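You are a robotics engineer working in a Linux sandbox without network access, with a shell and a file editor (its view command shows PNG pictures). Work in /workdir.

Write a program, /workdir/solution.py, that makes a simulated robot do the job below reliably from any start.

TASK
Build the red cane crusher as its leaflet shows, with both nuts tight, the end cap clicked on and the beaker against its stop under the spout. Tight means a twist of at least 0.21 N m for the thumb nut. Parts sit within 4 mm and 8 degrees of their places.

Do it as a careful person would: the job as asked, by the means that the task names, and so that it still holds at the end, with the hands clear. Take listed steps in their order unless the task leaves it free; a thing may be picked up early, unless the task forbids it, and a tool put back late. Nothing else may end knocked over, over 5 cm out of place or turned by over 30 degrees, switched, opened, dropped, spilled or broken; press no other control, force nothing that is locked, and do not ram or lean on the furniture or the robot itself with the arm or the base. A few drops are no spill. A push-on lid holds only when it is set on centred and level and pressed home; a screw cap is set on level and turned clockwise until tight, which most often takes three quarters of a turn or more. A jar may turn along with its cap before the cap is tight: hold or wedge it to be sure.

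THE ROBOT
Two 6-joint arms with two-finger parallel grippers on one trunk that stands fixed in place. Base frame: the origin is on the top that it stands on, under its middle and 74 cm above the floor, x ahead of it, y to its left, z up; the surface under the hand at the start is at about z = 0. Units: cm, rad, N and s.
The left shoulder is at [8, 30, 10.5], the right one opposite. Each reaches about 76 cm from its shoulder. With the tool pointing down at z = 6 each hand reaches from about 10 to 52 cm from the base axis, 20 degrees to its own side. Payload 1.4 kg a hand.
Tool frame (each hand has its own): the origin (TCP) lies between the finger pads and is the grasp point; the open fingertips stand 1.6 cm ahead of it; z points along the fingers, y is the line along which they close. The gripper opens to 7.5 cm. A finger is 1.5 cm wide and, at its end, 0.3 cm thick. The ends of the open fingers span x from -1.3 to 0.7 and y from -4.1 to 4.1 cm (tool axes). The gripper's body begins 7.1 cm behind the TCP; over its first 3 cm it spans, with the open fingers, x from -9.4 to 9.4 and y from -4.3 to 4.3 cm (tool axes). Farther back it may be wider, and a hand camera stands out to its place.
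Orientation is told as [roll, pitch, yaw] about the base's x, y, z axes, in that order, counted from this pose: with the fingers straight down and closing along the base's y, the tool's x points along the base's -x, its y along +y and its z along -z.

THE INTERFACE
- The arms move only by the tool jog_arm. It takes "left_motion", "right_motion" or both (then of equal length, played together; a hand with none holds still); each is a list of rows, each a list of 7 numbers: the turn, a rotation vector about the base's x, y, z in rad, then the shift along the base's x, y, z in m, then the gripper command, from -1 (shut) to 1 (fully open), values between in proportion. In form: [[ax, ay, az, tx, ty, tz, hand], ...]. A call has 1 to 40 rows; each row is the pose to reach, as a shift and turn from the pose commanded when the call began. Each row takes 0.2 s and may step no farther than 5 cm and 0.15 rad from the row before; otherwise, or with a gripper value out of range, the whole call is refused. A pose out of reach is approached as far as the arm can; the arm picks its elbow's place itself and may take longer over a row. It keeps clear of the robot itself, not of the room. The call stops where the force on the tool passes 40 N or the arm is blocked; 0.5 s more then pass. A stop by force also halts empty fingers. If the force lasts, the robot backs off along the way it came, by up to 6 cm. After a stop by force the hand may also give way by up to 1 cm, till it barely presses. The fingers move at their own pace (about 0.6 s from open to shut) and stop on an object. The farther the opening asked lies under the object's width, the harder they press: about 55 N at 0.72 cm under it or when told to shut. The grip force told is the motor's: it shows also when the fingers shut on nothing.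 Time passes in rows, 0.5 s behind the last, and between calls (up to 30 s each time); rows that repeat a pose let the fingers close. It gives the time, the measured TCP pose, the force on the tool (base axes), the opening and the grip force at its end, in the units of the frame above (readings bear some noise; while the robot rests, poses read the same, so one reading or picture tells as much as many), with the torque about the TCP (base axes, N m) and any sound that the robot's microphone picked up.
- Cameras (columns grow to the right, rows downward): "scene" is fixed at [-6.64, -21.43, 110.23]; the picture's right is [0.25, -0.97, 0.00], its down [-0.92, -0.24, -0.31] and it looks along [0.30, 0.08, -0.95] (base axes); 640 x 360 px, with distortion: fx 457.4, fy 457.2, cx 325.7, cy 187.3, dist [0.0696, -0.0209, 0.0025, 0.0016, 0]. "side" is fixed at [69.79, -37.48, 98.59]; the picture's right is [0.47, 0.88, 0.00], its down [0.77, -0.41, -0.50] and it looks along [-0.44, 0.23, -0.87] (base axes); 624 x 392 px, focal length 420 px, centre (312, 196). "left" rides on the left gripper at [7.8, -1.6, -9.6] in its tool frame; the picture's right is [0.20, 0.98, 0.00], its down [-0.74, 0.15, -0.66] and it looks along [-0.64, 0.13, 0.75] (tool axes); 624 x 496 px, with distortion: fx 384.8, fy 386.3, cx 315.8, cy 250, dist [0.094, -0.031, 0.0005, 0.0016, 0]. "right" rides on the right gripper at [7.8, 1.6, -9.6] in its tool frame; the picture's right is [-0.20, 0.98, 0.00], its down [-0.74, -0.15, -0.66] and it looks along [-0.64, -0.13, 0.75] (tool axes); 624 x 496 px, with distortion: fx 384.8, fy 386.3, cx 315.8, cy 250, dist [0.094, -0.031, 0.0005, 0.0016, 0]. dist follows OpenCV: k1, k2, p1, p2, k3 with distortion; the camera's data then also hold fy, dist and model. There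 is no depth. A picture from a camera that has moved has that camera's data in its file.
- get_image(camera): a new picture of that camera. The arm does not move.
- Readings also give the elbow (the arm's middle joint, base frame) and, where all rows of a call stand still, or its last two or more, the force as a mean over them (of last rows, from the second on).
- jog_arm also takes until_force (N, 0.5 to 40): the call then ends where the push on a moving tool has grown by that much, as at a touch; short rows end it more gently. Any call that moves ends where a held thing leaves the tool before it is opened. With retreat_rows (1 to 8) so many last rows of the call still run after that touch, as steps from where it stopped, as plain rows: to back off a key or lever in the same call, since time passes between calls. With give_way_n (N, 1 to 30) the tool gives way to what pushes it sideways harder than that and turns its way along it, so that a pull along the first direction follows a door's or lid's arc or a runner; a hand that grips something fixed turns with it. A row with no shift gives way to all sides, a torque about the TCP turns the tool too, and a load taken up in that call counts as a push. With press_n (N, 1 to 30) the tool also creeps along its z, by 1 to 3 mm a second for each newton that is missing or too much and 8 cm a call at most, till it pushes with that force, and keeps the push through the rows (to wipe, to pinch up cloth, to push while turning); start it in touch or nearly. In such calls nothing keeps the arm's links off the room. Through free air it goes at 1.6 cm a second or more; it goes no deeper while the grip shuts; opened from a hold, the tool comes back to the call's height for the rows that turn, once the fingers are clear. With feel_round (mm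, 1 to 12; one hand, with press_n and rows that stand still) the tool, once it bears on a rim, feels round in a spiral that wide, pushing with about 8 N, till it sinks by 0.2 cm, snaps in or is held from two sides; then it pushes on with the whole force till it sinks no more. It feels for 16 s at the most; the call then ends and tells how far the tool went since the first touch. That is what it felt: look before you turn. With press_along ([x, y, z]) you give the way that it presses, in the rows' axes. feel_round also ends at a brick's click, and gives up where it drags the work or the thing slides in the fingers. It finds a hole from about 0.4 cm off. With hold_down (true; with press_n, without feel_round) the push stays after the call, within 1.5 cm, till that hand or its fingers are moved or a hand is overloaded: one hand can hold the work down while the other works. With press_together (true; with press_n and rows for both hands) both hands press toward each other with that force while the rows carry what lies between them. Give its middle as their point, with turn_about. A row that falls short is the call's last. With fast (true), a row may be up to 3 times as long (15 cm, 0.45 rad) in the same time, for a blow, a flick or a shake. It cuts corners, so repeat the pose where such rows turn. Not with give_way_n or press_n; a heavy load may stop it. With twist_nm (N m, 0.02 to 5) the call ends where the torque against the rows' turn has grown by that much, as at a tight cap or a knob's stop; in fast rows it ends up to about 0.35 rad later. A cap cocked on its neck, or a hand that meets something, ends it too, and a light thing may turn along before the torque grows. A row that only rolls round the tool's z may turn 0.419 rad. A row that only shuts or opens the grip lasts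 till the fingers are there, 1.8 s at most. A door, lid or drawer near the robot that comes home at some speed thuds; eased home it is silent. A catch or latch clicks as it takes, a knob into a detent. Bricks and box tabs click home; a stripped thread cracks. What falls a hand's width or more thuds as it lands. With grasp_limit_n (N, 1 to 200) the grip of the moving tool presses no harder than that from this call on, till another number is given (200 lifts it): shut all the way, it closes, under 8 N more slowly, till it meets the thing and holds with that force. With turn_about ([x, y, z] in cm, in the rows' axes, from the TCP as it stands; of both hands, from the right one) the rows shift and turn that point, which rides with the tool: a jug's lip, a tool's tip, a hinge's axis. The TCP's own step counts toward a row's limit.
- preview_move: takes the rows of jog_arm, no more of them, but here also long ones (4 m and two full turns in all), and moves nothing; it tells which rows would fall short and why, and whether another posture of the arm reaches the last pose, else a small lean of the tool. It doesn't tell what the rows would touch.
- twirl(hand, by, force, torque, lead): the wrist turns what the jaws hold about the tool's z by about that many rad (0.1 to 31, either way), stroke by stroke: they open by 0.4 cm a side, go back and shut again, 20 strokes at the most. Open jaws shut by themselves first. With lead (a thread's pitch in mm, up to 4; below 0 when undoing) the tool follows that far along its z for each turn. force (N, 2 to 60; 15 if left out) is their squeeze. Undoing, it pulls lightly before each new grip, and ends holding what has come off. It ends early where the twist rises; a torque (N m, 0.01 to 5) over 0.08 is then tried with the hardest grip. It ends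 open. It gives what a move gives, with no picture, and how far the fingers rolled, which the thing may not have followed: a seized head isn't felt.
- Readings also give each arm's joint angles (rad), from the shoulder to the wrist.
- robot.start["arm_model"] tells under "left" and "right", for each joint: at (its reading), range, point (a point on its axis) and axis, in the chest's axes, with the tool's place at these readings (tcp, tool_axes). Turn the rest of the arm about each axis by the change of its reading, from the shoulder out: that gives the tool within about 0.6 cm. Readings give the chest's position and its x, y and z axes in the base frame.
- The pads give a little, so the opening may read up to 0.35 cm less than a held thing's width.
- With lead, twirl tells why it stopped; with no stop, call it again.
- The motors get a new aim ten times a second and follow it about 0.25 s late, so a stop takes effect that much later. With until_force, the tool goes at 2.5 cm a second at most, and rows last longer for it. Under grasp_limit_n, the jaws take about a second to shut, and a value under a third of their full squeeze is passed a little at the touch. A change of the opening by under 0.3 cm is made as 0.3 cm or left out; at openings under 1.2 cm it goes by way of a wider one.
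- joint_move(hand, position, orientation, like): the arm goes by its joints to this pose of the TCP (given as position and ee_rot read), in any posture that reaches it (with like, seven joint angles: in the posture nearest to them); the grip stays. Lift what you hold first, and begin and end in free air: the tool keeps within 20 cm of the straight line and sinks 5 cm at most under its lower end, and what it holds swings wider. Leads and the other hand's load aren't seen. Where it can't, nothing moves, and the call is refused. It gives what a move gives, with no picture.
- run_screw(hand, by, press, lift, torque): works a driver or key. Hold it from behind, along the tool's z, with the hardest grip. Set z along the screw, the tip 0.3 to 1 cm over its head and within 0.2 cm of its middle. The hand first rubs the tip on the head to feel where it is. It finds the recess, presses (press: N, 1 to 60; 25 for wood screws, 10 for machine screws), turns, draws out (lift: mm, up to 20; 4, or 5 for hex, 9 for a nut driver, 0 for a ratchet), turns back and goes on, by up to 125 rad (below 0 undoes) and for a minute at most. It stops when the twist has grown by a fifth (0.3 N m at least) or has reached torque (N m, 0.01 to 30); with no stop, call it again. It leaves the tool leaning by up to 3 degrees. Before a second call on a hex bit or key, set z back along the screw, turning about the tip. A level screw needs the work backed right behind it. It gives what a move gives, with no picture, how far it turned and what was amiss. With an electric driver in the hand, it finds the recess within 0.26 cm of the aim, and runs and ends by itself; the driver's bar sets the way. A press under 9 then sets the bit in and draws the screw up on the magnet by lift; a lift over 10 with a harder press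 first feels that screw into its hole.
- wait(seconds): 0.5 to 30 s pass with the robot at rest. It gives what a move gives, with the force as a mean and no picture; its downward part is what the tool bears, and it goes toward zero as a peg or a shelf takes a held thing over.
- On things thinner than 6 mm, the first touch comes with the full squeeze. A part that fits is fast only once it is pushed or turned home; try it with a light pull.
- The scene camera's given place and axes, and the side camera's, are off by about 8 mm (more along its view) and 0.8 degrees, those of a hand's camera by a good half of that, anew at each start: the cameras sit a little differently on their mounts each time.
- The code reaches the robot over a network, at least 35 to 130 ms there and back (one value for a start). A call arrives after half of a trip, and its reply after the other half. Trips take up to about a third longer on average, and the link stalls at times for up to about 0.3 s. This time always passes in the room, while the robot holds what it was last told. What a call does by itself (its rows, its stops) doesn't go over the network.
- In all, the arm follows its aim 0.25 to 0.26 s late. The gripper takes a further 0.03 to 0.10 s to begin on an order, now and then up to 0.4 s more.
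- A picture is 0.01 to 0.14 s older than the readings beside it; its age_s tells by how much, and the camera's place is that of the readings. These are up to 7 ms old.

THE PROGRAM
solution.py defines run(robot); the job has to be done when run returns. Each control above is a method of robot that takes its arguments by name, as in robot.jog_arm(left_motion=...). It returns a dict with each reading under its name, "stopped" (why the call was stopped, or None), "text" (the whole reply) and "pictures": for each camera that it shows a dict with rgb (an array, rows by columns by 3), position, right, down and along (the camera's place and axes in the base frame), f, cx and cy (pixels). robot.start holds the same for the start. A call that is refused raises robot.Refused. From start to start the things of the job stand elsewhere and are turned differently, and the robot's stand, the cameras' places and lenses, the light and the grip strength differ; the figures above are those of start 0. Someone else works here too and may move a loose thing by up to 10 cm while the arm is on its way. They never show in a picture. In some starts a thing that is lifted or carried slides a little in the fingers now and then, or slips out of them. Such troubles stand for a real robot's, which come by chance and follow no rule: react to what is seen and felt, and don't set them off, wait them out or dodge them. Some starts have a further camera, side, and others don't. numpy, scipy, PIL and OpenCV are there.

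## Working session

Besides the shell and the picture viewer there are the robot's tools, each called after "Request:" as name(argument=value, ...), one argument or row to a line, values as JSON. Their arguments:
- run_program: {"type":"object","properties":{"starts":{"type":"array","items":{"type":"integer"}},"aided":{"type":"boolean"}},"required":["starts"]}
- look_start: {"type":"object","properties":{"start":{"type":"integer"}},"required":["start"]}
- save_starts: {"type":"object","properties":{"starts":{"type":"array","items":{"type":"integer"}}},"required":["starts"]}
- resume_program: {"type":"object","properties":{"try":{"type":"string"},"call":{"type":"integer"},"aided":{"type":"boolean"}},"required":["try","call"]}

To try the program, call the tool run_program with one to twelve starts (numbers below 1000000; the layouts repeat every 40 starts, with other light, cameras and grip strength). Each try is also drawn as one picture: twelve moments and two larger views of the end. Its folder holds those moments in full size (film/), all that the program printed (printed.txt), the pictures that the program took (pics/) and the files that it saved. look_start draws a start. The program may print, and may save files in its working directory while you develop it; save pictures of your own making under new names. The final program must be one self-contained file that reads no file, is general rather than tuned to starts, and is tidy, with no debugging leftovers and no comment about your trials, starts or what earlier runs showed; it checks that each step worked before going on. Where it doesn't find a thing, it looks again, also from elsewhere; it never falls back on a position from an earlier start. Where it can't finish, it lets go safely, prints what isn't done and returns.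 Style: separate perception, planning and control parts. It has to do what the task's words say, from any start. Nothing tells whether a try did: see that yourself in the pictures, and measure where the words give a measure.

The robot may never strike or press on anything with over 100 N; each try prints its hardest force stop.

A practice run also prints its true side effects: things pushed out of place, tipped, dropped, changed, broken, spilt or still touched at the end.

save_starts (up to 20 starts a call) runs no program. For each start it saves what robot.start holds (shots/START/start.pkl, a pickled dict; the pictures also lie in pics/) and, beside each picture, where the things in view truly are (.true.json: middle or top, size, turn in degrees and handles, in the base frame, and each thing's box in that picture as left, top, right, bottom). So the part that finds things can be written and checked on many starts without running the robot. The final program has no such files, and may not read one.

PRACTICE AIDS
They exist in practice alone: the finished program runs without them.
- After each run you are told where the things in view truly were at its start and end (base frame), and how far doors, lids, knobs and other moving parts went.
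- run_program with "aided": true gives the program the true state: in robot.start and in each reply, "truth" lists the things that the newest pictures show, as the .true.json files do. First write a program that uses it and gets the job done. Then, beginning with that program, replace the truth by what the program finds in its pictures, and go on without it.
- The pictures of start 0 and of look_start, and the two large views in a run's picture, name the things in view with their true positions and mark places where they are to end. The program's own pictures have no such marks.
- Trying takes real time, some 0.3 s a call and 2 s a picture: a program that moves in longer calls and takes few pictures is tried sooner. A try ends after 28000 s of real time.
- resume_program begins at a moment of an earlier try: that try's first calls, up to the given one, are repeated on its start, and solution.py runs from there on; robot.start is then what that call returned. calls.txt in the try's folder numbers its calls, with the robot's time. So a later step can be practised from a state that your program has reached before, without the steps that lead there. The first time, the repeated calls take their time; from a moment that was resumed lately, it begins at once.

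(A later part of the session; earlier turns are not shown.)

View /workdir/tmp/a.png

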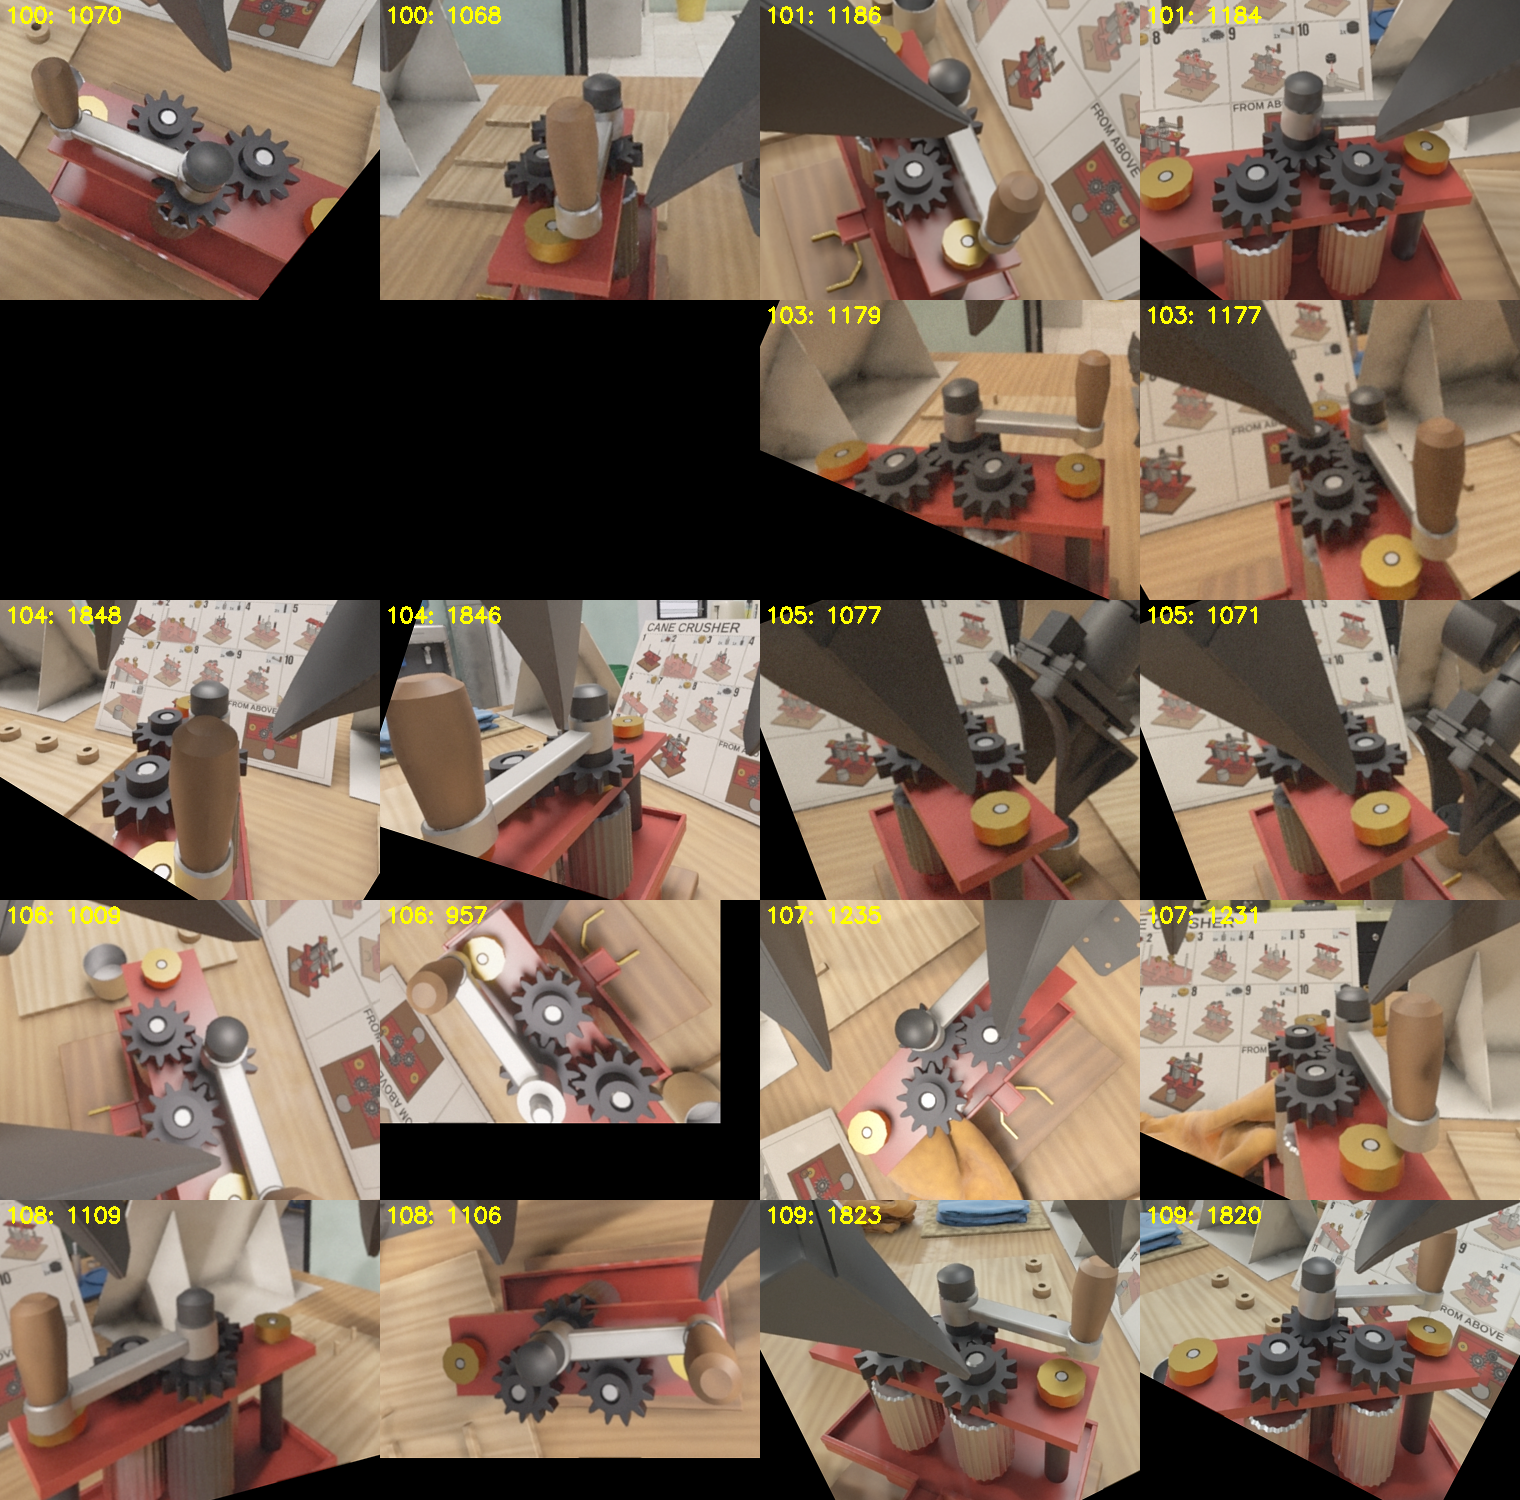

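View /workdir/runs/044_start107/film.png

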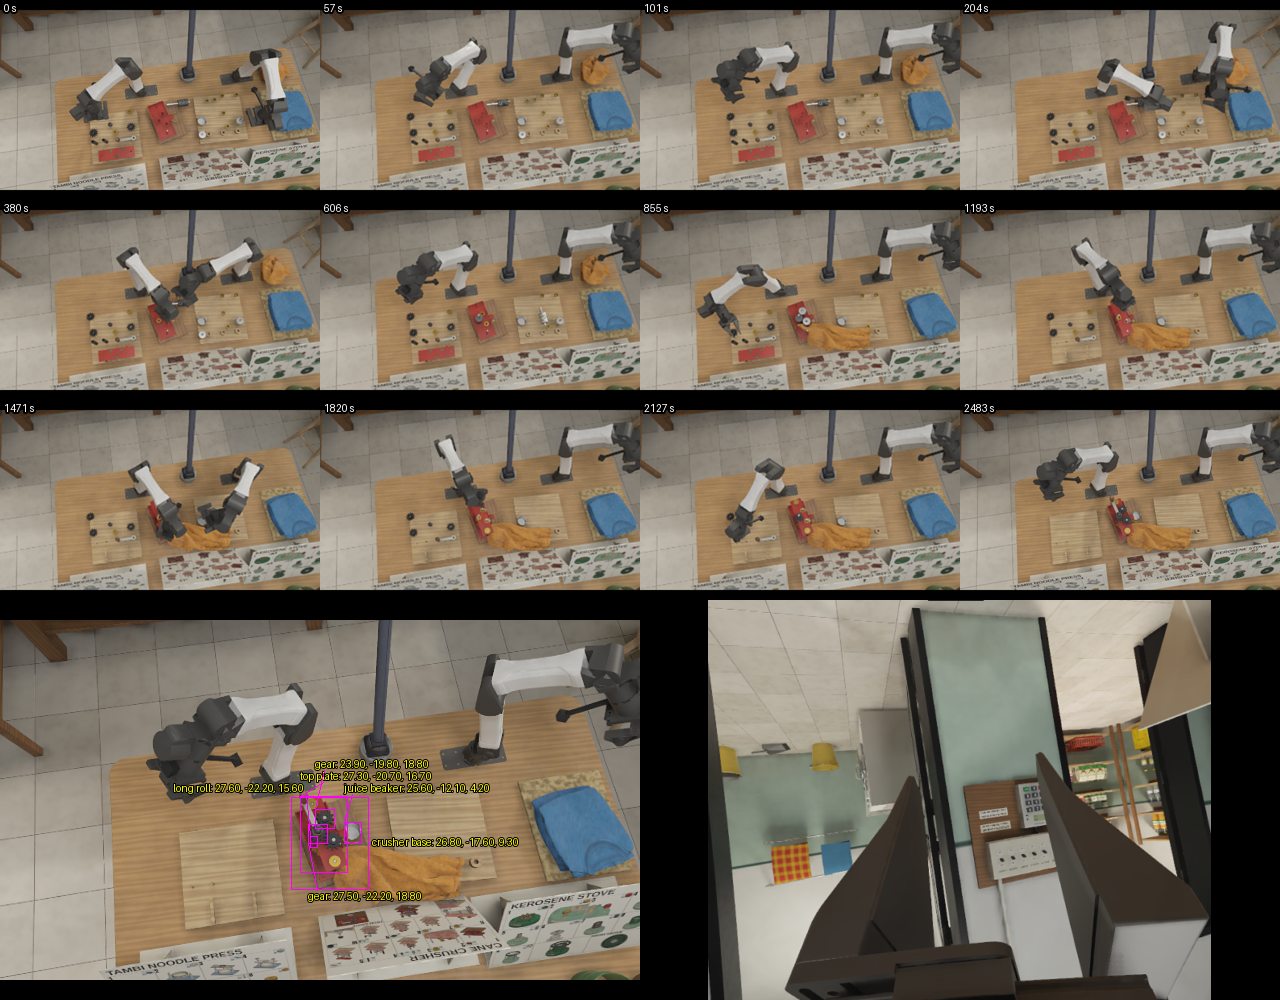

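```bash
cd /workdir && ls && ls runs | tail -15 && ls runs/044_start102 && ls runs/044_start102/pics | head -20 && ls runs/044_start102/pics | wc -l && cat runs/044_start102/printed.txt
```

```text
__pycache__
bak
build
dev
fk.sh
keep.sh
lg.sh
mk.sh
mont.py
pics
runs
shots
solution.py
src
start0
tmp
tr.sh
043_start81
043_start82
043_start83
043_start85
043_start95
044_start100
044_start101
044_start102
044_start103
044_start104
044_start105
044_start106
044_start107
044_start108
044_start109
calls.txt
film
film.png
pics
printed.txt
solution.py
000_left.json
000_left.png
000_right.json
000_right.png
000_scene.json
000_scene.png
000_side.json
000_side.png
006_right.json
006_right.png
009_right.json
009_right.png
012_right.json
012_right.png
014_right.json
014_right.png
017_right.json
017_right.png
019_right.json
019_right.png
468
Stopped: no top plate is to be found. Not done: top plate, bush, bush, bush, thumb nut, thumb nut, gear, gear, gear, crank, end cap, beaker
```

```bash
cd /workdir && cat src/f_find.py
```

```text
# ======================================================================================================================
# Perception: finding things on the table
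# ======================================================================================================================

TINTS = ("red", "brass", "grey", "black", "odd", "pale", "ribbed", "plumb")


def ramp(values, low, high):
    return np.clip((values - low) / (high - low), 0, 1)


def disc(radius):
    return cv2.getStructuringElement(cv2.MORPH_ELLIPSE, (2 * int(round(radius)) + 1,) * 2)


class Chart:
    """A grid over a part of the table."""

    def __init__(self, xs, ys, pitch):
        self.low, self.pitch = np.array([xs[0], ys[0]], float), pitch
        axes = [np.arange(*span, pitch) for span in (xs, ys)]
        self.places = lattice(*axes).reshape(len(axes[0]), -1, 2)

    def points(self, z):
        return np.dstack([self.places, np.full(self.places.shape[:2], z)])

    def read(self, values, points):
        cells = (np.reshape(points, (-1, np.shape(points)[-1]))[:, :2] - self.low) / self.pitch
        return ndimage.map_coordinates(values, cells.T, order=1, mode="nearest").reshape(np.shape(points)[:-1])

    def peaks(self, values, least, apart):
        """Places and values of the peaks, the highest first."""
        top = (values >= cv2.dilate(values, disc(apart / self.pitch))) & (values > least)
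        order = np.argsort(-values[top])
        return list(zip(self.places[top][order], values[top][order]))


def wood_hues(pictures):
    """For each hand, the warmth and the reddishness of the table's wood in its pictures."""
    points, found = Chart((10, 44), (-50, 60), 1.5).points(0.5).reshape(-1, 3), {}
    for picture in pictures:
        pixels = picture.project(points[picture.shows(points)])[0]
        if len(pixels):
            found.setdefault(picture.hand, []).append(sample(picture.hues(), pixels[None])[0, :, :2])
    return tuple(tuple(np.median(np.concatenate(found.get(hand) or found[OTHER[hand]]), 0)) for hand in HANDS)


@functools.lru_cache(10)
def tints_of(picture, wood):
    """How much (0 to 255) each pixel has of each of the tints, and last whether it is clear of the robot."""
    warmth, red, light = cv2.split(picture.hues() - np.float32([*wood[HANDS.index(picture.hand)], 0]))
    small = np.clip(cv2.resize(light, None, fx=0.25, fy=0.25) * 45, 0, 255).astype(np.uint8)
    shade = cv2.resize(cv2.medianBlur(small, 31), tuple(picture.size)) / np.float32(45) - light
    ridges = picture.ridges()[BORDER:-BORDER, BORDER:-BORDER]
    down = -picture.frame.world()[2, :3]
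    away = (np.dstack(np.meshgrid(*map(np.arange, picture.size))) - picture.centre) * down[2] - picture.focal * down[:2]
    angle = 2 * np.arctan2(away[..., 1], away[..., 0], dtype=np.float32)
    plumb = cv2.dilate(-ridges[..., 0] * np.cos(angle) - ridges[..., 1] * np.sin(angle), disc(2))
    ribs = cv2.magnitude(*cv2.split(cv2.blur(ridges, (17, 17))))
    tints = [ramp(red, 0.17, 0.32), ramp(-red, 0.07, 0.22), ramp(-warmth, 0.17, 0.33),
             ramp(shade, 0.1, 0.45) * ramp(-warmth, 0.05, 0.22), ramp(cv2.magnitude(warmth, 1.5 * red), 0.18, 0.3),
             ramp(-warmth, -0.12, 0.18), ramp(ribs, 0.25, 0.5), ramp(plumb, 0.3, 0.9), np.ones_like(red)]
    clear = picture.clear_of_robot()
    return np.array([(tint * clear).astype(np.uint8) for tint in tints])


def cover(kind, wood, at, picture, reach=0, step=2):
    """For each shift in a picture, by how much a part's silhouette takes in more of its tint than the ring round it
    does, weighed like an edge of the ring's length. A roll's ribs count too."""
    hulls = [picture.project(carry(at, corners))[0] / step for corners in kind.hulls]
    low = np.concatenate(hulls).min(0) - 8 / step
    size = np.minimum(np.concatenate(hulls).max(0) + 8 / step - low, 400).astype(int) + 1
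    inside = np.zeros(size[::-1], np.uint8)
    for pixels in hulls:
        cv2.fillConvexPoly(inside, cv2.convexHull(np.int32(8 * (pixels - low))), 1, shift=3)
    ring = cv2.dilate(inside, disc(6 / step)) - cv2.dilate(inside, disc(1 / step))
    *tints, clear = (cv2.warpAffine(tints_of(picture, wood)[k], np.c_[np.eye(2) / step, reach - low], size + 2 * reach)
                     for k in [TINTS.index(tint) for tint in kind.signs[:2]] + [-1])
    own, area, near, rim = (cv2.matchTemplate(layer, zone, cv2.TM_CCORR) / 255
                            for zone in (inside, ring) for layer in (np.max(tints, 0), clear))
    ribs, weight = Outline(picture, RIBS, Frame(at, None)).scores(reach, step) if kind in ROLLS else (0, 0)
    return (own / (area + 5) - near / (rim + 5)) * rim * np.float32(step ** 2 / 25) + ribs - np.float32(0.15 * weight)


def overview(pictures, wood, chart, levels, screens=(), asides=0.0):
    """The mean tints that the pictures show at the chart's points on each level, and how well these are seen. Where a
    level's aside is not zero, a tint has to show so far to the left and to the right of a point."""
    sums = np.zeros((len(levels), *chart.places.shape[:2], len(TINTS) + 1), np.float32)
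    for picture in pictures:
        eye = picture.eye()
        for level_sums, (z, aside) in zip(sums, np.broadcast(levels, asides)):
            rays = chart.points(z) - eye
            near = rays @ picture.frame.world()[:3, 2] > 0.65 * norm(rays)
            rays = rays[near]
            pixels = picture.project([eye + rays + step * unit(np.cross(rays, Z)) for step in {-aside, aside}])[0]
            weights = np.all((pixels > 2) & (pixels < picture.size - 3), (0, 2)) * np.minimum(1, 34 / norm(rays)) ** 2.5
            weights *= ramp(-unit(rays)[:, 2], 0.2, 0.6)
            weights[weights > 0] *= unhidden(eye + rays[weights > 0], eye, screens)
            columns, rows = np.clip(np.round(pixels).astype(int), 0, picture.size - 1).T
            level_sums[near] += tints_of(picture, wood)[:, rows, columns].min(-1).T * (weights[:, None] / 255)
    return dict(zip(TINTS, np.moveaxis(sums[..., :-1] / (sums[..., -1:] + 0.03), -1, 0))), sums[..., -1]


def find_rectangle(chart, values, half, angles, xs, ys, band=2.0):
    """The best fit, and its pose, of a rectangle whose values are higher than those round it, with its middle within
    the given spans."""
    count = int((np.hypot(*half) + band) / chart.pitch)
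    offsets, best = lattice(*[np.arange(-count, count + 1) * chart.pitch] * 2), (-1.0, None)
    allowed = np.all((chart.places > (xs[0], ys[0])) & (chart.places < (xs[1], ys[1])), -1)
    for angle in angles:
        beyond = (np.abs(offsets @ rot_about(Z, angle)[:2, :2]) - half).max(1).reshape(2 * count + 1, -1)
        inside, rim = (beyond < 0) & (beyond > -2 * band), (beyond > 0) & (beyond < band)
        kernel = (inside / inside.sum() - rim / rim.sum()).astype(np.float32)
        fit = cv2.filter2D(values, -1, kernel, borderType=cv2.BORDER_REPLICATE)[allowed]
        if fit.max() > best[0]:
            best = fit.max(), pose((*chart.places[allowed][fit.argmax()], 0)) @ spin(angle)
    return best


def find_tray(pictures):
    """The pose of the base's red tray on the table, roughly and but for half a turn."""
    chart = Chart((6, 52), (-36, 46), 0.5)
    tints, seen = overview(pictures, wood_hues(pictures), chart, [8.3])
    redness = (tints["red"][0] - 0.3) * ramp(seen[0], 0, 0.3)
    fit, at = find_rectangle(chart, redness, (10.5, 4.5), np.arange(0, 180, 3) * DEG, (10, 46), (-32, 42), 2.5)
    if fit < 0.15:
        raise Trouble("the crusher's base is not to be seen")
    return at


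def find_base(pictures):
    """The base's pose, as far as roughly calibrated pictures tell it."""
    tray = find_tray(pictures)

    def turned(angle):
        return Frame(tray @ spin(angle) @ pose((0, -3.2, 0)), doubt(DEG, 1.0))

    def fit(frame):
        found = [Outline(picture, BASE.shape, frame).scores(20) for picture in best]
        return sum(scores.max() for scores, _ in found) / (1 + sum(weight for _, weight in found))

    best = sorted(pictures, key=lambda picture: -Outline(picture, BASE.shape, turned(0)).share)[:6]
    angle = max(np.add.outer((0, 180), np.arange(-8, 9, 2)).ravel() * DEG, key=lambda a: fit(turned(a)))
    frame = max((turned(angle + more * DEG) for more in (-1, 0, 1)), key=fit)
    if fit(frame) < 0.25:
        raise Trouble("the crusher's base is not to be seen")
    return frame.at


@dataclass(eq=False)
class Part:
    """A part; `absences` counts the latest pictures that should have shown it and did not."""
    kind: Kind
    frame: Frame
    seat: Seat = None
    absences: int = 0

    def solids(self):
        return [solid.moved(self.frame.world()) for solid in self.kind.shape.rough]

    def screens(self):
        """Its solids that surely hide what lies behind them."""
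        at = self.frame.world()
        return [solid.moved(at) for solid in self.kind.shape.fine if solid.half.max() > 0.5 and solid.half.min() > 0.2]

    def middle(self):
        return carry(self.frame.world(), self.kind.shape.middle)

    def sit(self, seat, base, spread=1.0):
        """Makes the part ride in a seat of the base, turned about its axis as it is."""
        at = seat.at(yaw_of(inverse(base.frame.at) @ self.frame.world()))
        cov = doubt(np.array([2 * spread, 2 * spread, 3]) * DEG, np.array([0.15, 0.15, 0.3]) * spread)
        self.frame, self.seat = Frame(at, cov, base.frame), seat

    def loosen(self, at):
        self.frame, self.seat, self.absences = Frame(at, doubt(3 * DEG, 0.2)), None, 0


@dataclass(eq=False)
class Scene:
    """What stands on the table. `boards` and `stands` hold shapes with their frames."""
    base: Part = None
    wood: tuple = None
    boards: list = field(default_factory=list)
    stands: list = field(default_factory=list)
    clutter: list = field(default_factory=list)
    parts: list = field(default_factory=list)

    def things(self, without):
        return [part for part in [self.base] + self.parts if part and part not in without]

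    def fixtures(self):
        return self.clutter + [s.moved(frame.at) for shape, frame in self.boards + self.stands for s in shape.rough]

    def solids(self, without=()):
        return self.fixtures() + [s for part in self.things(without) for s in part.solids()]

    def screens(self, without=()):
        """The solids that surely hide what lies behind them."""
        return ([s.moved(frame.at) for shape, frame in self.stands for s in shape.rough[:1] + shape.rough[2:]]
                + [s.moved(frame.at) for shape, frame in self.boards for s in [TILE_CORE] + shape.fine[1:]]
                + [s for part in self.things(without) for s in part.screens()])

    def fitted(self, seat):
        return next((part for part in self.parts if part.seat is seat), None)

    def loose(self, kind):
        return [part for part in self.parts if part.kind is kind and not part.seat]

    def missing(self):
        return [kind for kind, count in COUNTS.items() if sum(part.kind is kind for part in self.parts) < count]

    def walls(self):
        """The tall solids that stay where they are."""
        return [solid for solid in self.solids(self.parts) + TRUNK[:-1] if solid.at[2, 3] + solid.half[2] > 3.2]

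    def is_open(self, point, in_nook):
        """Whether a point lies clear of the walls and before the leaflets, or else in the nook behind one."""
        for _, frame in self.stands:
            x, y, _ = carry(inverse(frame.at), point)
            if abs(y) < 22 and (x > 0 if abs(yaw_of(frame.at)) < 1 else x < (9 if in_nook else SHEET_DEPTH + 0.8)):
                return False
        return min(solid.distance(point) for solid in self.walls()) > 0.5

    def floors(self, below):
        """The boxes, lower than a height, on whose tops parts may lie."""
        boxes = [solid.moved(frame.at) for shape, frame in self.boards for solid in shape.rough if not solid.round]
        boxes += [shape.rough[1].moved(frame.at) for shape, frame in self.stands] + self.base.solids()[:3:2]
        boxes += [part.solids()[0] for part in self.parts if part.kind is PLATE]
        return [box for box in boxes if box.at[2, 3] + box.half[2] < below]

    def ground(self, points, below=2.5):
        """The heights of the surfaces under points."""
        heights = np.zeros(np.shape(points)[:-1])
        for box in self.floors(below):
            over = np.all(np.abs(carry(inverse(box.at), points)[..., :2]) < box.half[:2], -1)
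            heights = np.maximum(heights, over * (box.at[2, 3] + box.half[2]))
        return heights

    def levels(self, point, within, below=2.5):
        """The heights of the surfaces near a point."""
        around = heading(np.arange(24) * np.pi / 12) * np.linspace(0, within, 5)[:, None, None]
        return np.unique(self.ground(point + around.reshape(-1, 3), below).round(2))


def grounded(scene, kind, at):
    """A part's pose, set on the level under it if it nearly stands there."""
    if abs(at[2, 2]) > np.cos(4.5 * DEG):
        at = turn_about(carry(at, kind.shape.middle), rot_onto(at[:3, 2], np.sign(at[2, 2]) * Z)) @ at
    corners = carry(at, kind.corners)
    lowest = corners[corners[:, 2] < corners[:, 2].min() + 0.05].mean(0)
    gap = min(corners[:, 2].min() - scene.levels(lowest, 6.0 if kind is PLATE else 1.5, lowest[2] + 0.5), key=abs)
    return shifted(at, -gap * Z) if abs(gap) < 0.35 else at


def best_views(pictures, point, size, count, screens):
    """The pictures that show a place best."""
    probes = point + size * np.r_[np.eye(3)[:2], -np.eye(3)[:2], [0 * Z]]

    def merit(picture):
        seen = picture.shows(probes)
        seen[seen] = unhidden(probes[seen], picture.eye(), screens)
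        return seen.mean() ** 2 / norm(picture.eye() - point) * min(1.0, 0.3 + unit(picture.eye() - point)[2])

    merits = {picture: merit(picture) for picture in pictures if picture.faces(point, size)}
    return [picture for picture in sorted(merits, key=merits.get, reverse=True) if merits[picture] > 0.003][:count]


def find_card(points, y):
    """The pose of the stand, with its middle at about y, on whose printed card the most points lie."""
    points = points[(points[:, 0] > 40) & (points[:, 2] > 2) & (np.abs(points[:, 1] - y) < 22)]
    frames = pose((50, y, 0)) @ spin(np.arange(-14, 14.1, 0.5) * DEG)
    feet = carry(inverse(frames), points) @ [1, 0, -np.tan(CARD_LEAN)]
    steps = np.arange(-12, 12, 0.15)
    counts = np.array([ramp(-np.abs(each[:, None] - steps), -0.6, -0.1).sum(0) for each in feet])
    turn, step = np.unravel_index(counts.argmax(), counts.shape)
    log("card", len(points), counts.max())
    return frames[turn] @ pose(steps[step] * X)


def find_fixtures(scene, pictures, points):
    """Adds the two boards, the three leaflet stands and other large things to the scene. The points are those that
    the pictures share."""
    y = scene.base.frame.at[1, 3]
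    chart, screens = Chart((-6, 72), (y - 85, y + 95), 0.5), scene.screens()
    tints, seen = overview(pictures, scene.wood, chart, [0.0, BOARD_TOP], screens)

    def placed(shape, starts, span):
        views = best_views(pictures, carry(starts[0], shape.middle), 12, 10, ())
        shifts = lattice(*[np.arange(-half, half + 0.1, 0.15) for half in span], [0])
        at = max((seek(shape, start @ spin(turn), views[:6], shifts, screens) for start in starts
                  for turn in np.arange(-3, 3.1) * DEG), key=lambda found: found[0])[1]
        at = max((seek(shape, at @ spin(turn), views, shifts[norm(shifts) < 1], screens)
                  for turn in np.arange(-1, 1.1, 0.5) * DEG), key=lambda found: found[0])[1]
        return refine(shape, at, views, screens, doubt([1e-4, 1e-4, 0.03], [1, 1, 0.01]), (3, 3, 3, 2.5, 2))[1:]

    pale = np.minimum(tints["pale"][1], 0.6) * (1 - tints["red"][1]) + 0.5 * tints["red"][1]
    for side, shape in BOARDS.items():
        spans = [(y + middle * side - 3.5, y + middle * side + 3.5) for middle in (31, 25, 37)]
        starts = [find_rectangle(chart, pale, (14, 14), np.arange(-21, 22, 1.5) * DEG, (16, 38), ys)[1] for ys in spans]
        fit, frame = placed(shape, starts, (1, 1))
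        if fit > 0.3:
            scene.boards.append((shape, frame))
    odd, grey = (cv2.morphologyEx(tints[tint][0], cv2.MORPH_OPEN, disc(1.5 / chart.pitch)) for tint in ("odd", "grey"))
    wall = np.maximum.accumulate(grey * (chart.places[..., 0] > 42), 0)
    for turn, middle, inner in ((0, y + 9, y + 9), (np.pi, y + 56, y + 48), (np.pi, y - 38, y - 32)):
        at = find_rectangle(chart, wall, (4, 11), np.arange(-12, 13) * DEG, (46, 60), (inner - 1, inner + 1), 1.5)[1]
        at = at @ pose((-4, middle - inner, 0)) if turn else find_card(points, middle)
        fit, frame = 0.0, None
        for back in (0, 3, -3, 6):
            if fit < 0.42:
                starts = [at @ pose((back + (SHEET_DEPTH if turn else 0), along, 0)) @ spin(turn)
                          for along in (0, -4, 4)]
                fit, frame = max(placed(STAND, starts, (1.5, 2.2)), (fit, frame), key=lambda found: found[0])
        scene.stands.append((STAND, frame))
        log("stand", frame.at[:2, 3], yaw_of(frame.at) / DEG, fit, "from", at[:2, 3], yaw_of(at) / DEG)
        if fit < 0.3:
            scene.clutter.append(block((-0.5, SHEET_DEPTH), (-27, 27), (0, 27)).moved(at))
    known = scene.solids() + TRUNK
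    far = (np.abs(chart.places[..., 1] - y) > 50) & (seen[0] > 0.1)
    far &= np.min([solid.distance(chart.points(0.1)) for solid in known], 0) > 2
    large = cv2.morphologyEx(np.uint8((odd > 0.6) & far & (chart.places[..., 0] < 44)), cv2.MORPH_OPEN, disc(8))
    for outline in cv2.findContours(large, cv2.RETR_EXTERNAL, cv2.CHAIN_APPROX_SIMPLE)[0]:
        centre, size, angle = cv2.minAreaRect(np.float32(outline[:, 0, ::-1] * chart.pitch + chart.low))
        at = pose((*centre, 0)) @ spin(angle * DEG)
        scene.clutter += [Solid(at, np.r_[np.array(size) / 2 + rim, top], False) for rim, top in ((0, 9), (3, 1.5))]


def guesses(scene, kind, spot, upright):
    """Poses in which a kind may lie at a spot, each with the shifts over which to seek it."""
    below = spot[2] + 0.3 if kind.shape.size < 3 else 2.5
    for tilt in kind.rests:
        flat = tilt % 180 == 0
        if upright == (flat and kind.fold != 1):
            axes = rot_about(X, tilt * DEG)
            extent = norm(((kind.corners - kind.shape.middle) @ axes.T)[:, :2]).max()
            span = 1.0 if extent < 1.8 else 1.6 if extent < 3.9 else 4.5
            steps = np.arange(-span, span + 0.01, 0.1 if span < 1.5 else 0.16)
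            rises = (-0.4, -0.2, 0, 0.2, 0.4) if extent < 3.9 else (0,)
            heights = [0] if upright else np.add.outer(scene.levels(spot, extent, below), rises).ravel()
            shifts = lattice(steps, steps, heights)
            if upright:
                shifts[:, 2] = scene.ground(spot + shifts, below)
            level = shifts[:, 2].mean()
            count = 1 if upright else int(9 * extent ** 0.85 * (1 if flat else min(1, abs(tilt) / 60)))
            for angle, own in lattice(np.arange(count) * 2 * np.pi / count, np.arange(3 if kind.fold > 1 else 1)):
                turned = rot_about(Z, angle) @ axes @ rot_about(Z, own * 10 * DEG)
                yield tilt, kind.resting(turned, spot, level), shifts - level * Z


def polish(shape, at, pictures, screens, bonus):
    """A better pose near a rough one, sought by turning the shape about one axis after the other."""
    shifts, step = lattice(*[np.arange(-0.6, 0.61, 0.1)] * 3), min(0.7 / shape.size, 0.2)
    for axis, turns in ((Z, (-1, 0, 1)), (None, (-2, -1, 0, 1, 2)), (Z, (-0.5, 0, 0.5))):
        axis = unit(np.cross(Z, at[:3, 2] + 0.01 * X)) if axis is None else axis
        turned = [turn_about(carry(at, shape.middle), rot(axis * turn * step)) @ at for turn in turns]
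        at = max((seek(shape, each, pictures, shifts, screens, bonus) for each in turned), key=lambda f: f[0])[1]
    return at


@dataclass(order=True)
class Match:
    """A part that may lie somewhere: the evidence for it, and how well it agrees with the pictures."""
    evidence: float = -np.inf
    fit: float = 0.0
    part: Part = field(default=None, compare=False)


def judge(scene, kind, at, views, screens, cov):
    """A kind's match with views, settled from a rough pose."""
    weight, fit, frame = refine(kind.shape, at, views, screens, cov, (3, 3, 2.5, 2))
    tinted = sum(cover(kind, scene.wood, frame.at, picture, 1).max() for picture in views)
    return Match((fit - 0.4) * weight + 0.7 * tinted, fit + 0.7 * tinted / (weight + 20), Part(kind, frame))


def identify(scene, pictures, spot, kinds, upright):
    """The best match of the kinds, upright or else, with what lies at a spot."""
    screens = [solid for solid in scene.screens() if solid.distance(spot) < 22]
    views = best_views(pictures, spot, 2.0, 5, screens)
    bonuses = {kind: functools.partial(cover, kind, scene.wood) for kind in kinds}
    tried = [(*seek(kind.shape, at, views[:2 + (kind.shape.size < 3)], shifts, screens, bonuses[kind]), kind, tilt)
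             for kind in kinds if len(views) > 1 for tilt, at, shifts in guesses(scene, kind, spot, upright)]
    cov = doubt(3 * DEG, [0.4, 0.4, 0.1]) if upright else doubt(6 * DEG, 0.4)
    chosen, best = [], Match()
    for _, at, kind, tilt in sorted(tried, key=lambda entry: -entry[0]):
        if len(chosen) < (3 if upright else 7) and chosen.count((kind, tilt)) < (2 if upright else 3):
            chosen.append((kind, tilt))
            if not upright:
                at = polish(kind.shape, at, views[:3], screens, bonuses[kind])
            best = max(best, judge(scene, kind, at, views, screens, cov))
    if not upright and best.part and best.part.kind in ROLLS:
        either_way = best.part.frame.at @ turn_about(4.45 * Z, rot_about(X, np.array([0, np.pi])))
        best = max(judge(scene, kind, at, views, screens, cov) for kind in kinds if kind in ROLLS for at in either_way)
    if best.part and best.part.kind is CRANK:
        for at in best.part.frame.at @ turn_about(np.array([4.4, 0, 0.85]), rot(np.pi * np.eye(3))):
            at = polish(CRANK.shape, at, views[:3], screens, bonuses[CRANK])
            best = max(best, judge(scene, CRANK, at, views, screens, cov))
    return best


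def sign_maps(scene, pictures, chart, on_crusher):
    """Maps of the signs of parts, each as (sign, levels, values on them, least value of a peak, distance of peaks).
    Beside the tints, the signs are the ribs of a lying roll and the plumb sides of a thin sleeve or a thick roll."""
    plain = [0.9, 2.3, 3.3, 4.2] + [8.8, 17.9] * on_crusher
    levels, asides = np.array([(z, 0) for z in plain] + [(3, 0.94), (5.5, 0.94), (8, 0.94), (9.3, 0.59), (10.7, 0.59),
                                                         (3.7, 2.1), (6.3, 2.1)]).T
    tints, seen = overview(pictures, scene.wood, chart, levels, scene.screens(scene.parts), asides)
    tints = {tint: values * ramp(seen, 0, 0.8) for tint, values in tints.items()}

    def blurred(values, blur):
        return cv2.GaussianBlur(values, (0, 0), blur / chart.pitch)

    def opened(values, radius):
        return cv2.morphologyEx(values, cv2.MORPH_OPEN, disc(radius / chart.pitch))

    searches = [("brass", [0, 1], 0.1, 0.5), ("black", [0, 1], 0.15, 0.7), ("red", [1], 0.25, 2.0),
                ("grey", [1, 2], 0.18, 0.9)]
    searches += [(tint, [k], 0.25, 0.5) for tint in ("brass", "black") for k in (4, 5)] * on_crusher
    for tint, picked, least, blur in searches:
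        maps = [blurred(values, blur) for values in tints[tint][picked]]
        yield tint, levels[picked], [each - 0.9 * opened(each, min(5 * blur, 7.0)) for each in maps], least, 3 * blur
    ribs = [blurred(opened(blurred(each, 0.5), 1.2), 0.7) for each in tints["ribbed"][2:4]]
    yield "ribbed", [2.5] * 2, ribs, 0.15, 3.0
    sleeve, shaft, body = (blurred(each.mean(0), 0.18) for each in np.split(tints["plumb"][-7:], (3, 5)))
    yield "thin", [5.5], [sleeve], 0.42, 2.0
    yield "thick", [5.5], [np.sqrt(shaft * body)], 0.38, 3.0


def by_a_foot(point):
    """Whether a point lies where the bolts of an arm's foot may pass for parts."""
    return min(solid.distance(point * [1, 1, 0]) for solid in FOOT_PLATES) < 2


def spots_in(scene, pictures, xs, ys, on_crusher=False):
    """Places that show a sign of a part, the clearest first, as (sign, point)."""
    chart, spots = Chart(xs, ys, 0.33), []
    for sign, levels, maps, least, apart in sign_maps(scene, pictures, chart, on_crusher):
        for place, value in chart.peaks(np.max(maps, 0), least, apart):
            point = np.r_[place, levels[np.argmax([chart.read(values, place) for values in maps])]]
            if scene.is_open(point, sign != "grey") and point[2] - scene.ground(point, point[2]) < 6.1:
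                if sign == "red":
                    zone = [(middle - 8, middle + 8) for middle in place]
                    point[:2] = find_rectangle(chart, maps[0], (10, 3), np.arange(0, 180, 10) * DEG, *zone)[1][:2, 3]
                trust = 0.3 if sign != "brass" and by_a_foot(point) else 1.0
                spots.append((value * {"brass": 2.0, "ribbed": 0.8}.get(sign, 1.0) * trust, sign, point))
    return [spot[1:] for spot in sorted(spots, key=lambda spot: -spot[0])]


def kinds_at(scene, sign, spot):
    """The missing kinds that may lie at a spot which no known part takes up."""
    if any(solid.distance(spot) < 0.9 for part in scene.parts for solid in part.solids()):
        return []
    return [kind for kind in scene.missing() if sign in kind.signs]


def has_room(scene, part):
    """Whether such a part is missing, and nothing known stands where it does."""
    inside = carry(part.frame.at, part.kind.balls[:, :3])
    x, y, z = carry(inverse(scene.stands[0][1].at) @ part.frame.at, part.kind.corners).T
    return (part.kind in scene.missing() and inside[:, 2].min() > 0 and scene.is_open(part.middle(), True)
            and not np.any((x > z * np.tan(CARD_LEAN) + 0.3) & (np.abs(y) < 21))
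            and all(solid.distance(inside).min() > -0.1 for solid in scene.walls() + scene.floors(2.5))
            and all(solid.distance(part.middle()) > 0.5 and np.all(solid.distance(inside) > 0.5 * part.kind.balls[:, 3])
                    for other in scene.parts for solid in other.solids()))


def accept(scene, match, fit, evidence):
    """Adds a match's part to the scene if it is good enough and has room there."""
    part = match.part
    if match.fit > fit and match.evidence > evidence and has_room(scene, part):
        part.frame = Frame(grounded(scene, part.kind, part.frame.at), doubt(3 * DEG, 0.2))
        scene.parts.append(part)
        log("ok", part.kind.name, part.middle(), round(match.evidence), match.fit, round(np.arccos(0.999999 * part.frame.at[2, 2]) / DEG))
        return True
    return False


def find_plain_parts(scene, pictures, xs, ys, on_crusher=False):
    """Adds the missing parts that pictures of a zone show beyond doubt. Returns the spots at which others may lie."""
    spots = spots_in(scene, pictures, xs, ys, on_crusher)
    for sign, spot in spots[:80]:
        kinds = kinds_at(scene, sign, spot)
        if kinds and sign != "ribbed":
            match = identify(scene, pictures, spot, kinds, sign != "red")
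            accept(scene, match, 0.62 if sign in ("thin", "thick") else 0.72, 70)
    return spots
```

```bash
cd /workdir && cat src/j_scout.py
```

```text
def cells(xs, ys, z=2.0):
    """Points over a part of the table, but for the robot's feet."""
    points = Chart(xs, ys, 3.0).points(z).reshape(-1, 3)
    return points[np.min([norm(points[:, :2] - foot) for foot in ((0, 0), (6, 30), (6, -30))], 0) > 6]


class Scout(Hands):
    """Looks round with the hands' cameras till it knows where everything is."""

    def look(self, hand, *wishes, tries=300):
        """Takes pictures for wishes, each told as points, number of views, distances and earlier pictures."""
        if hand in self.held:
            return []
        space, lens, screens, pictures = self.space(hand), self.drive.lenses[hand], self.scene.screens(), []
        views = [q for points, count, distances, earlier in wishes
                 for q in plan_views(space, lens, points, count, distances, self.rng, screens, earlier, tries)]
        for q in in_short_order(self.drive.joints(hand), views):
            with contextlib.suppress(Trouble):
                self.go(hand, q, FULL_OPENING)
                pictures.append(self.picture(hand))
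        return pictures

    def survey(self):
        """Calibrates the arms and finds the base, the fixtures and the parts."""
        for hand in HANDS:
            across = heading(np.pi / 2 - SIDE[hand] * self.drive.joints(hand)[0])
            self.drive.reach(hand, nudged(self.drive.tool(hand), np.r_[-0.45 * across, -2, 0, 13]), 10.0)
        pictures, scene = [], self.scene
        for turn in range(3):
            try:
                self.sweep(pictures, ("right", "left") if turn % 2 == 0 else ("left", "right"))
                calibration = self.calibrate(pictures)
                break
            except SETBACKS:
                if turn == 2:
                    raise
        find_fixtures(scene, pictures, calibration.points[calibration.sure])
        self.unseen, spots = [], find_plain_parts(scene, pictures, *self.table())
        level = [part for part in scene.parts if part.kind is not GEAR and abs(part.frame.at[2, 2]) > 0.9999]
        calibration.anchor([scene.base] + level, (3, 3, 2.5, 2, 1.6))
        self.examine(spots, pictures)
        if scene.missing():
            self.search(*self.table(), pictures)

    def sweep(self, pictures, order):
        """Adds pictures from high up, by each hand in turn, of the base, the leaflet and that hand's side."""
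        self.park(order[1])
        pictures += self.look(order[0], (cells((18, 42), (-25, 36), 8.0), 4, (36, 55), ()))
        x, y = find_tray(pictures)[:2, 3]
        leaflet = np.array([(50 + z / 2, y + along, z) for along in range(-4, 30, 5) for z in (3, 10, 17, 24)])
        for hand in order:
            count, side = (14, (y - 2, y + 61)) if hand == "left" else (11, (y - 56, y + 12))
            self.park(OTHER[hand])
            pictures += self.look(hand, (cells((x - 7, x + 7), (y - 8, y + 8), 8.0), 4, (24, 48), ()),
                                  (leaflet, 4, (26, 55), ()), (cells((5, 57), side), count, (26, 48), pictures),
                                  tries=500)

    def calibrate(self, pictures):
        calibration = Calibration(self.arms, pictures)
        for picture in pictures:
            postures = {picture.hand: self.arms[picture.hand].true_joints(picture.read), OTHER[picture.hand]: PARK}
            picture.place_robot([self.arms[h].balls(q, hand_balls(h, FULL_OPENING)) for h, q in postures.items()])
        base = Part(BASE, Frame(find_base(pictures), None))
        calibration.anchor([base], (20, 10, 5, 3, 3, 3, 3, 3, 3, 2.5, 2.5, 2))
        self.scene.base, self.scene.wood = base, wood_hues(pictures)
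        for picture in pictures:
            picture.frame.cov = None
        return calibration

    def beware(self, spots=None):
        """Keeps the hands over whatever may stand unseen, anywhere or at the given spots."""
        tall = ({*ROLLS} & {*self.scene.missing()} if spots is None
                else any(sign == "thick" and kinds_at(self.scene, sign, spot) for sign, spot in spots))
        self.floor = 15.0 if tall else 8.0

    def close_views(self, spot, pictures, count):
        """Adds to the pictures till so many show a spot from near by; returns those that do."""
        screens, near = self.scene.screens(), self.floor + 8
        points = spot + np.r_[2.5 * heading(np.arange(5) * 2 * np.pi / 5), [Z]]

        def good():
            return [picture for picture in pictures if norm(picture.eye() - spot) < near + 12
                    and picture.shows(points, 15).mean() > 0.8
                    and unhidden(points, picture.eye(), screens).mean() > 0.6]

        for hand, enough in zip(sorted(HANDS, key=lambda h: -SIDE[h] * spot[1]), (count, 2)):
            if len(good()) < enough:
                if norm(self.drive.balls(OTHER[hand])[0] - spot).min() < 25:
                    self.park(OTHER[hand])
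                pictures += self.look(hand, (points, count - len(good()), (near, near + 10), good()), tries=150)
        return good()

    def inspect(self, spot, kinds, pictures, count=3):
        """Finds out from close views which of the kinds lies at a spot."""
        views = self.close_views(spot, pictures, count)
        views += [each for each in best_views(pictures, spot, 2.0, 3, self.scene.screens()) if each not in views]
        match = identify(self.scene, views, spot, kinds, True)
        if match.fit < 0.85:
            match = max(match, identify(self.scene, views, spot, kinds, False))
        log("inspect", spot, len(pictures), len(views), match.part and match.part.kind.name, match.evidence, match.fit)
        return match

    def examine(self, spots, pictures, most=20):
        """Inspects spots at which missing parts may lie; the doubtful ones last and twice."""
        scene, tried, doubtful = self.scene, [], []
        for sign, spot in spots:
            self.beware(spots)
            kinds = [kind for kind in kinds_at(scene, sign, spot)
                     if all(norm(spot - at) > 1.6 or kind not in those for at, those in tried)]
            if kinds and len(tried) < most:
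                tried.append((spot, kinds))
                match = self.inspect(spot, kinds, pictures)
                if match.fit > 0.55:
                    little, much = (130, 175) if match.part.kind.shape.size > 4 else (60, 145)
                    loose = 0.86 if by_a_foot(match.part.middle()) else 0.7
                    if not (accept(scene, match, 0.86, little) or accept(scene, match, loose, much)):
                        doubtful.append(match)
        for match in sorted(doubtful, reverse=True):
            if has_room(scene, match.part) and not by_a_foot(match.part.middle()):
                kinds = [kind for kind in scene.missing() if match.part.kind.signs[0] in kind.signs]
                match = self.inspect(match.part.middle(), kinds, pictures, 5)
                if not accept(scene, match, 0.68, 60):
                    accept(scene, match, 0.55, 200)
        self.floor = 0.0

    def search(self, xs, ys, pictures, on_crusher=False):
        """Looks over a zone afresh for the missing parts."""
        self.beware()
        points = cells(xs, ys)
        for hand in HANDS:
            mine = points[SIDE[hand] * (points[:, 1] - self.scene.base.frame.at[1, 3] / 2) > -4]
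            if len(mine) > len(points) / 4:
                self.park(OTHER[hand])
                pictures += self.look(hand, (mine, min(4 + len(mine) // 40, 12), (25, 42), pictures))
        self.examine(find_plain_parts(self.scene, pictures, xs, ys, on_crusher), pictures)

    def retrieve(self, needed):
        """Seeks a lost part where it was last known and round there; a kind that is needed, all over the table."""
        scene, pictures = self.scene, []
        if self.last_seen:
            (kind, (x, y, _)), self.last_seen = self.last_seen, None
            self.examine([(kind.signs[0], np.r_[x, y, scene.ground(np.r_[x, y, 0]) + 1.2])], pictures)
            if kind in scene.missing():
                self.search((max(x - 15, 0), x + 15), (y - 15, y + 15), pictures, True)
            if kind in scene.missing():
                self.search(*self.table(), pictures, True)
        elif not scene.loose(needed):
            self.search(*self.table(), pictures, True)

    def view(self, thing, distances, count=2):
        """Fresh pictures of a thing, by the nearer hand if it is free."""
        middle, pictures = thing.middle(), []
        points = middle + 1.15 * (carry(thing.frame.world(), thing.kind.corners[::3]) - middle)
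        for hand in sorted(HANDS, key=lambda each: -SIDE[each] * middle[1]):
            if len(pictures) < count and hand not in self.held:
                self.park(OTHER[hand])
                pictures += self.look(hand, (points, count, distances, ()), tries=150)
        return pictures

    def check_base(self):
        """Looks whether the base stands where it did, and finds it if it does not."""
        base, before = self.scene.base, self.scene.base.frame.at
        pictures = self.view(base, (30, 45))
        if pictures and find_crusher(self.scene, pictures)[base][0] < 0.42:
            base.frame.at = before
            find_base_again(self.scene, self.view(base, (38, 52), 5))

    def table(self):
        """The spans of x and y in which parts may lie."""
        return (3, 60), self.scene.base.frame.at[1, 3] + np.array([-58, 62])
```

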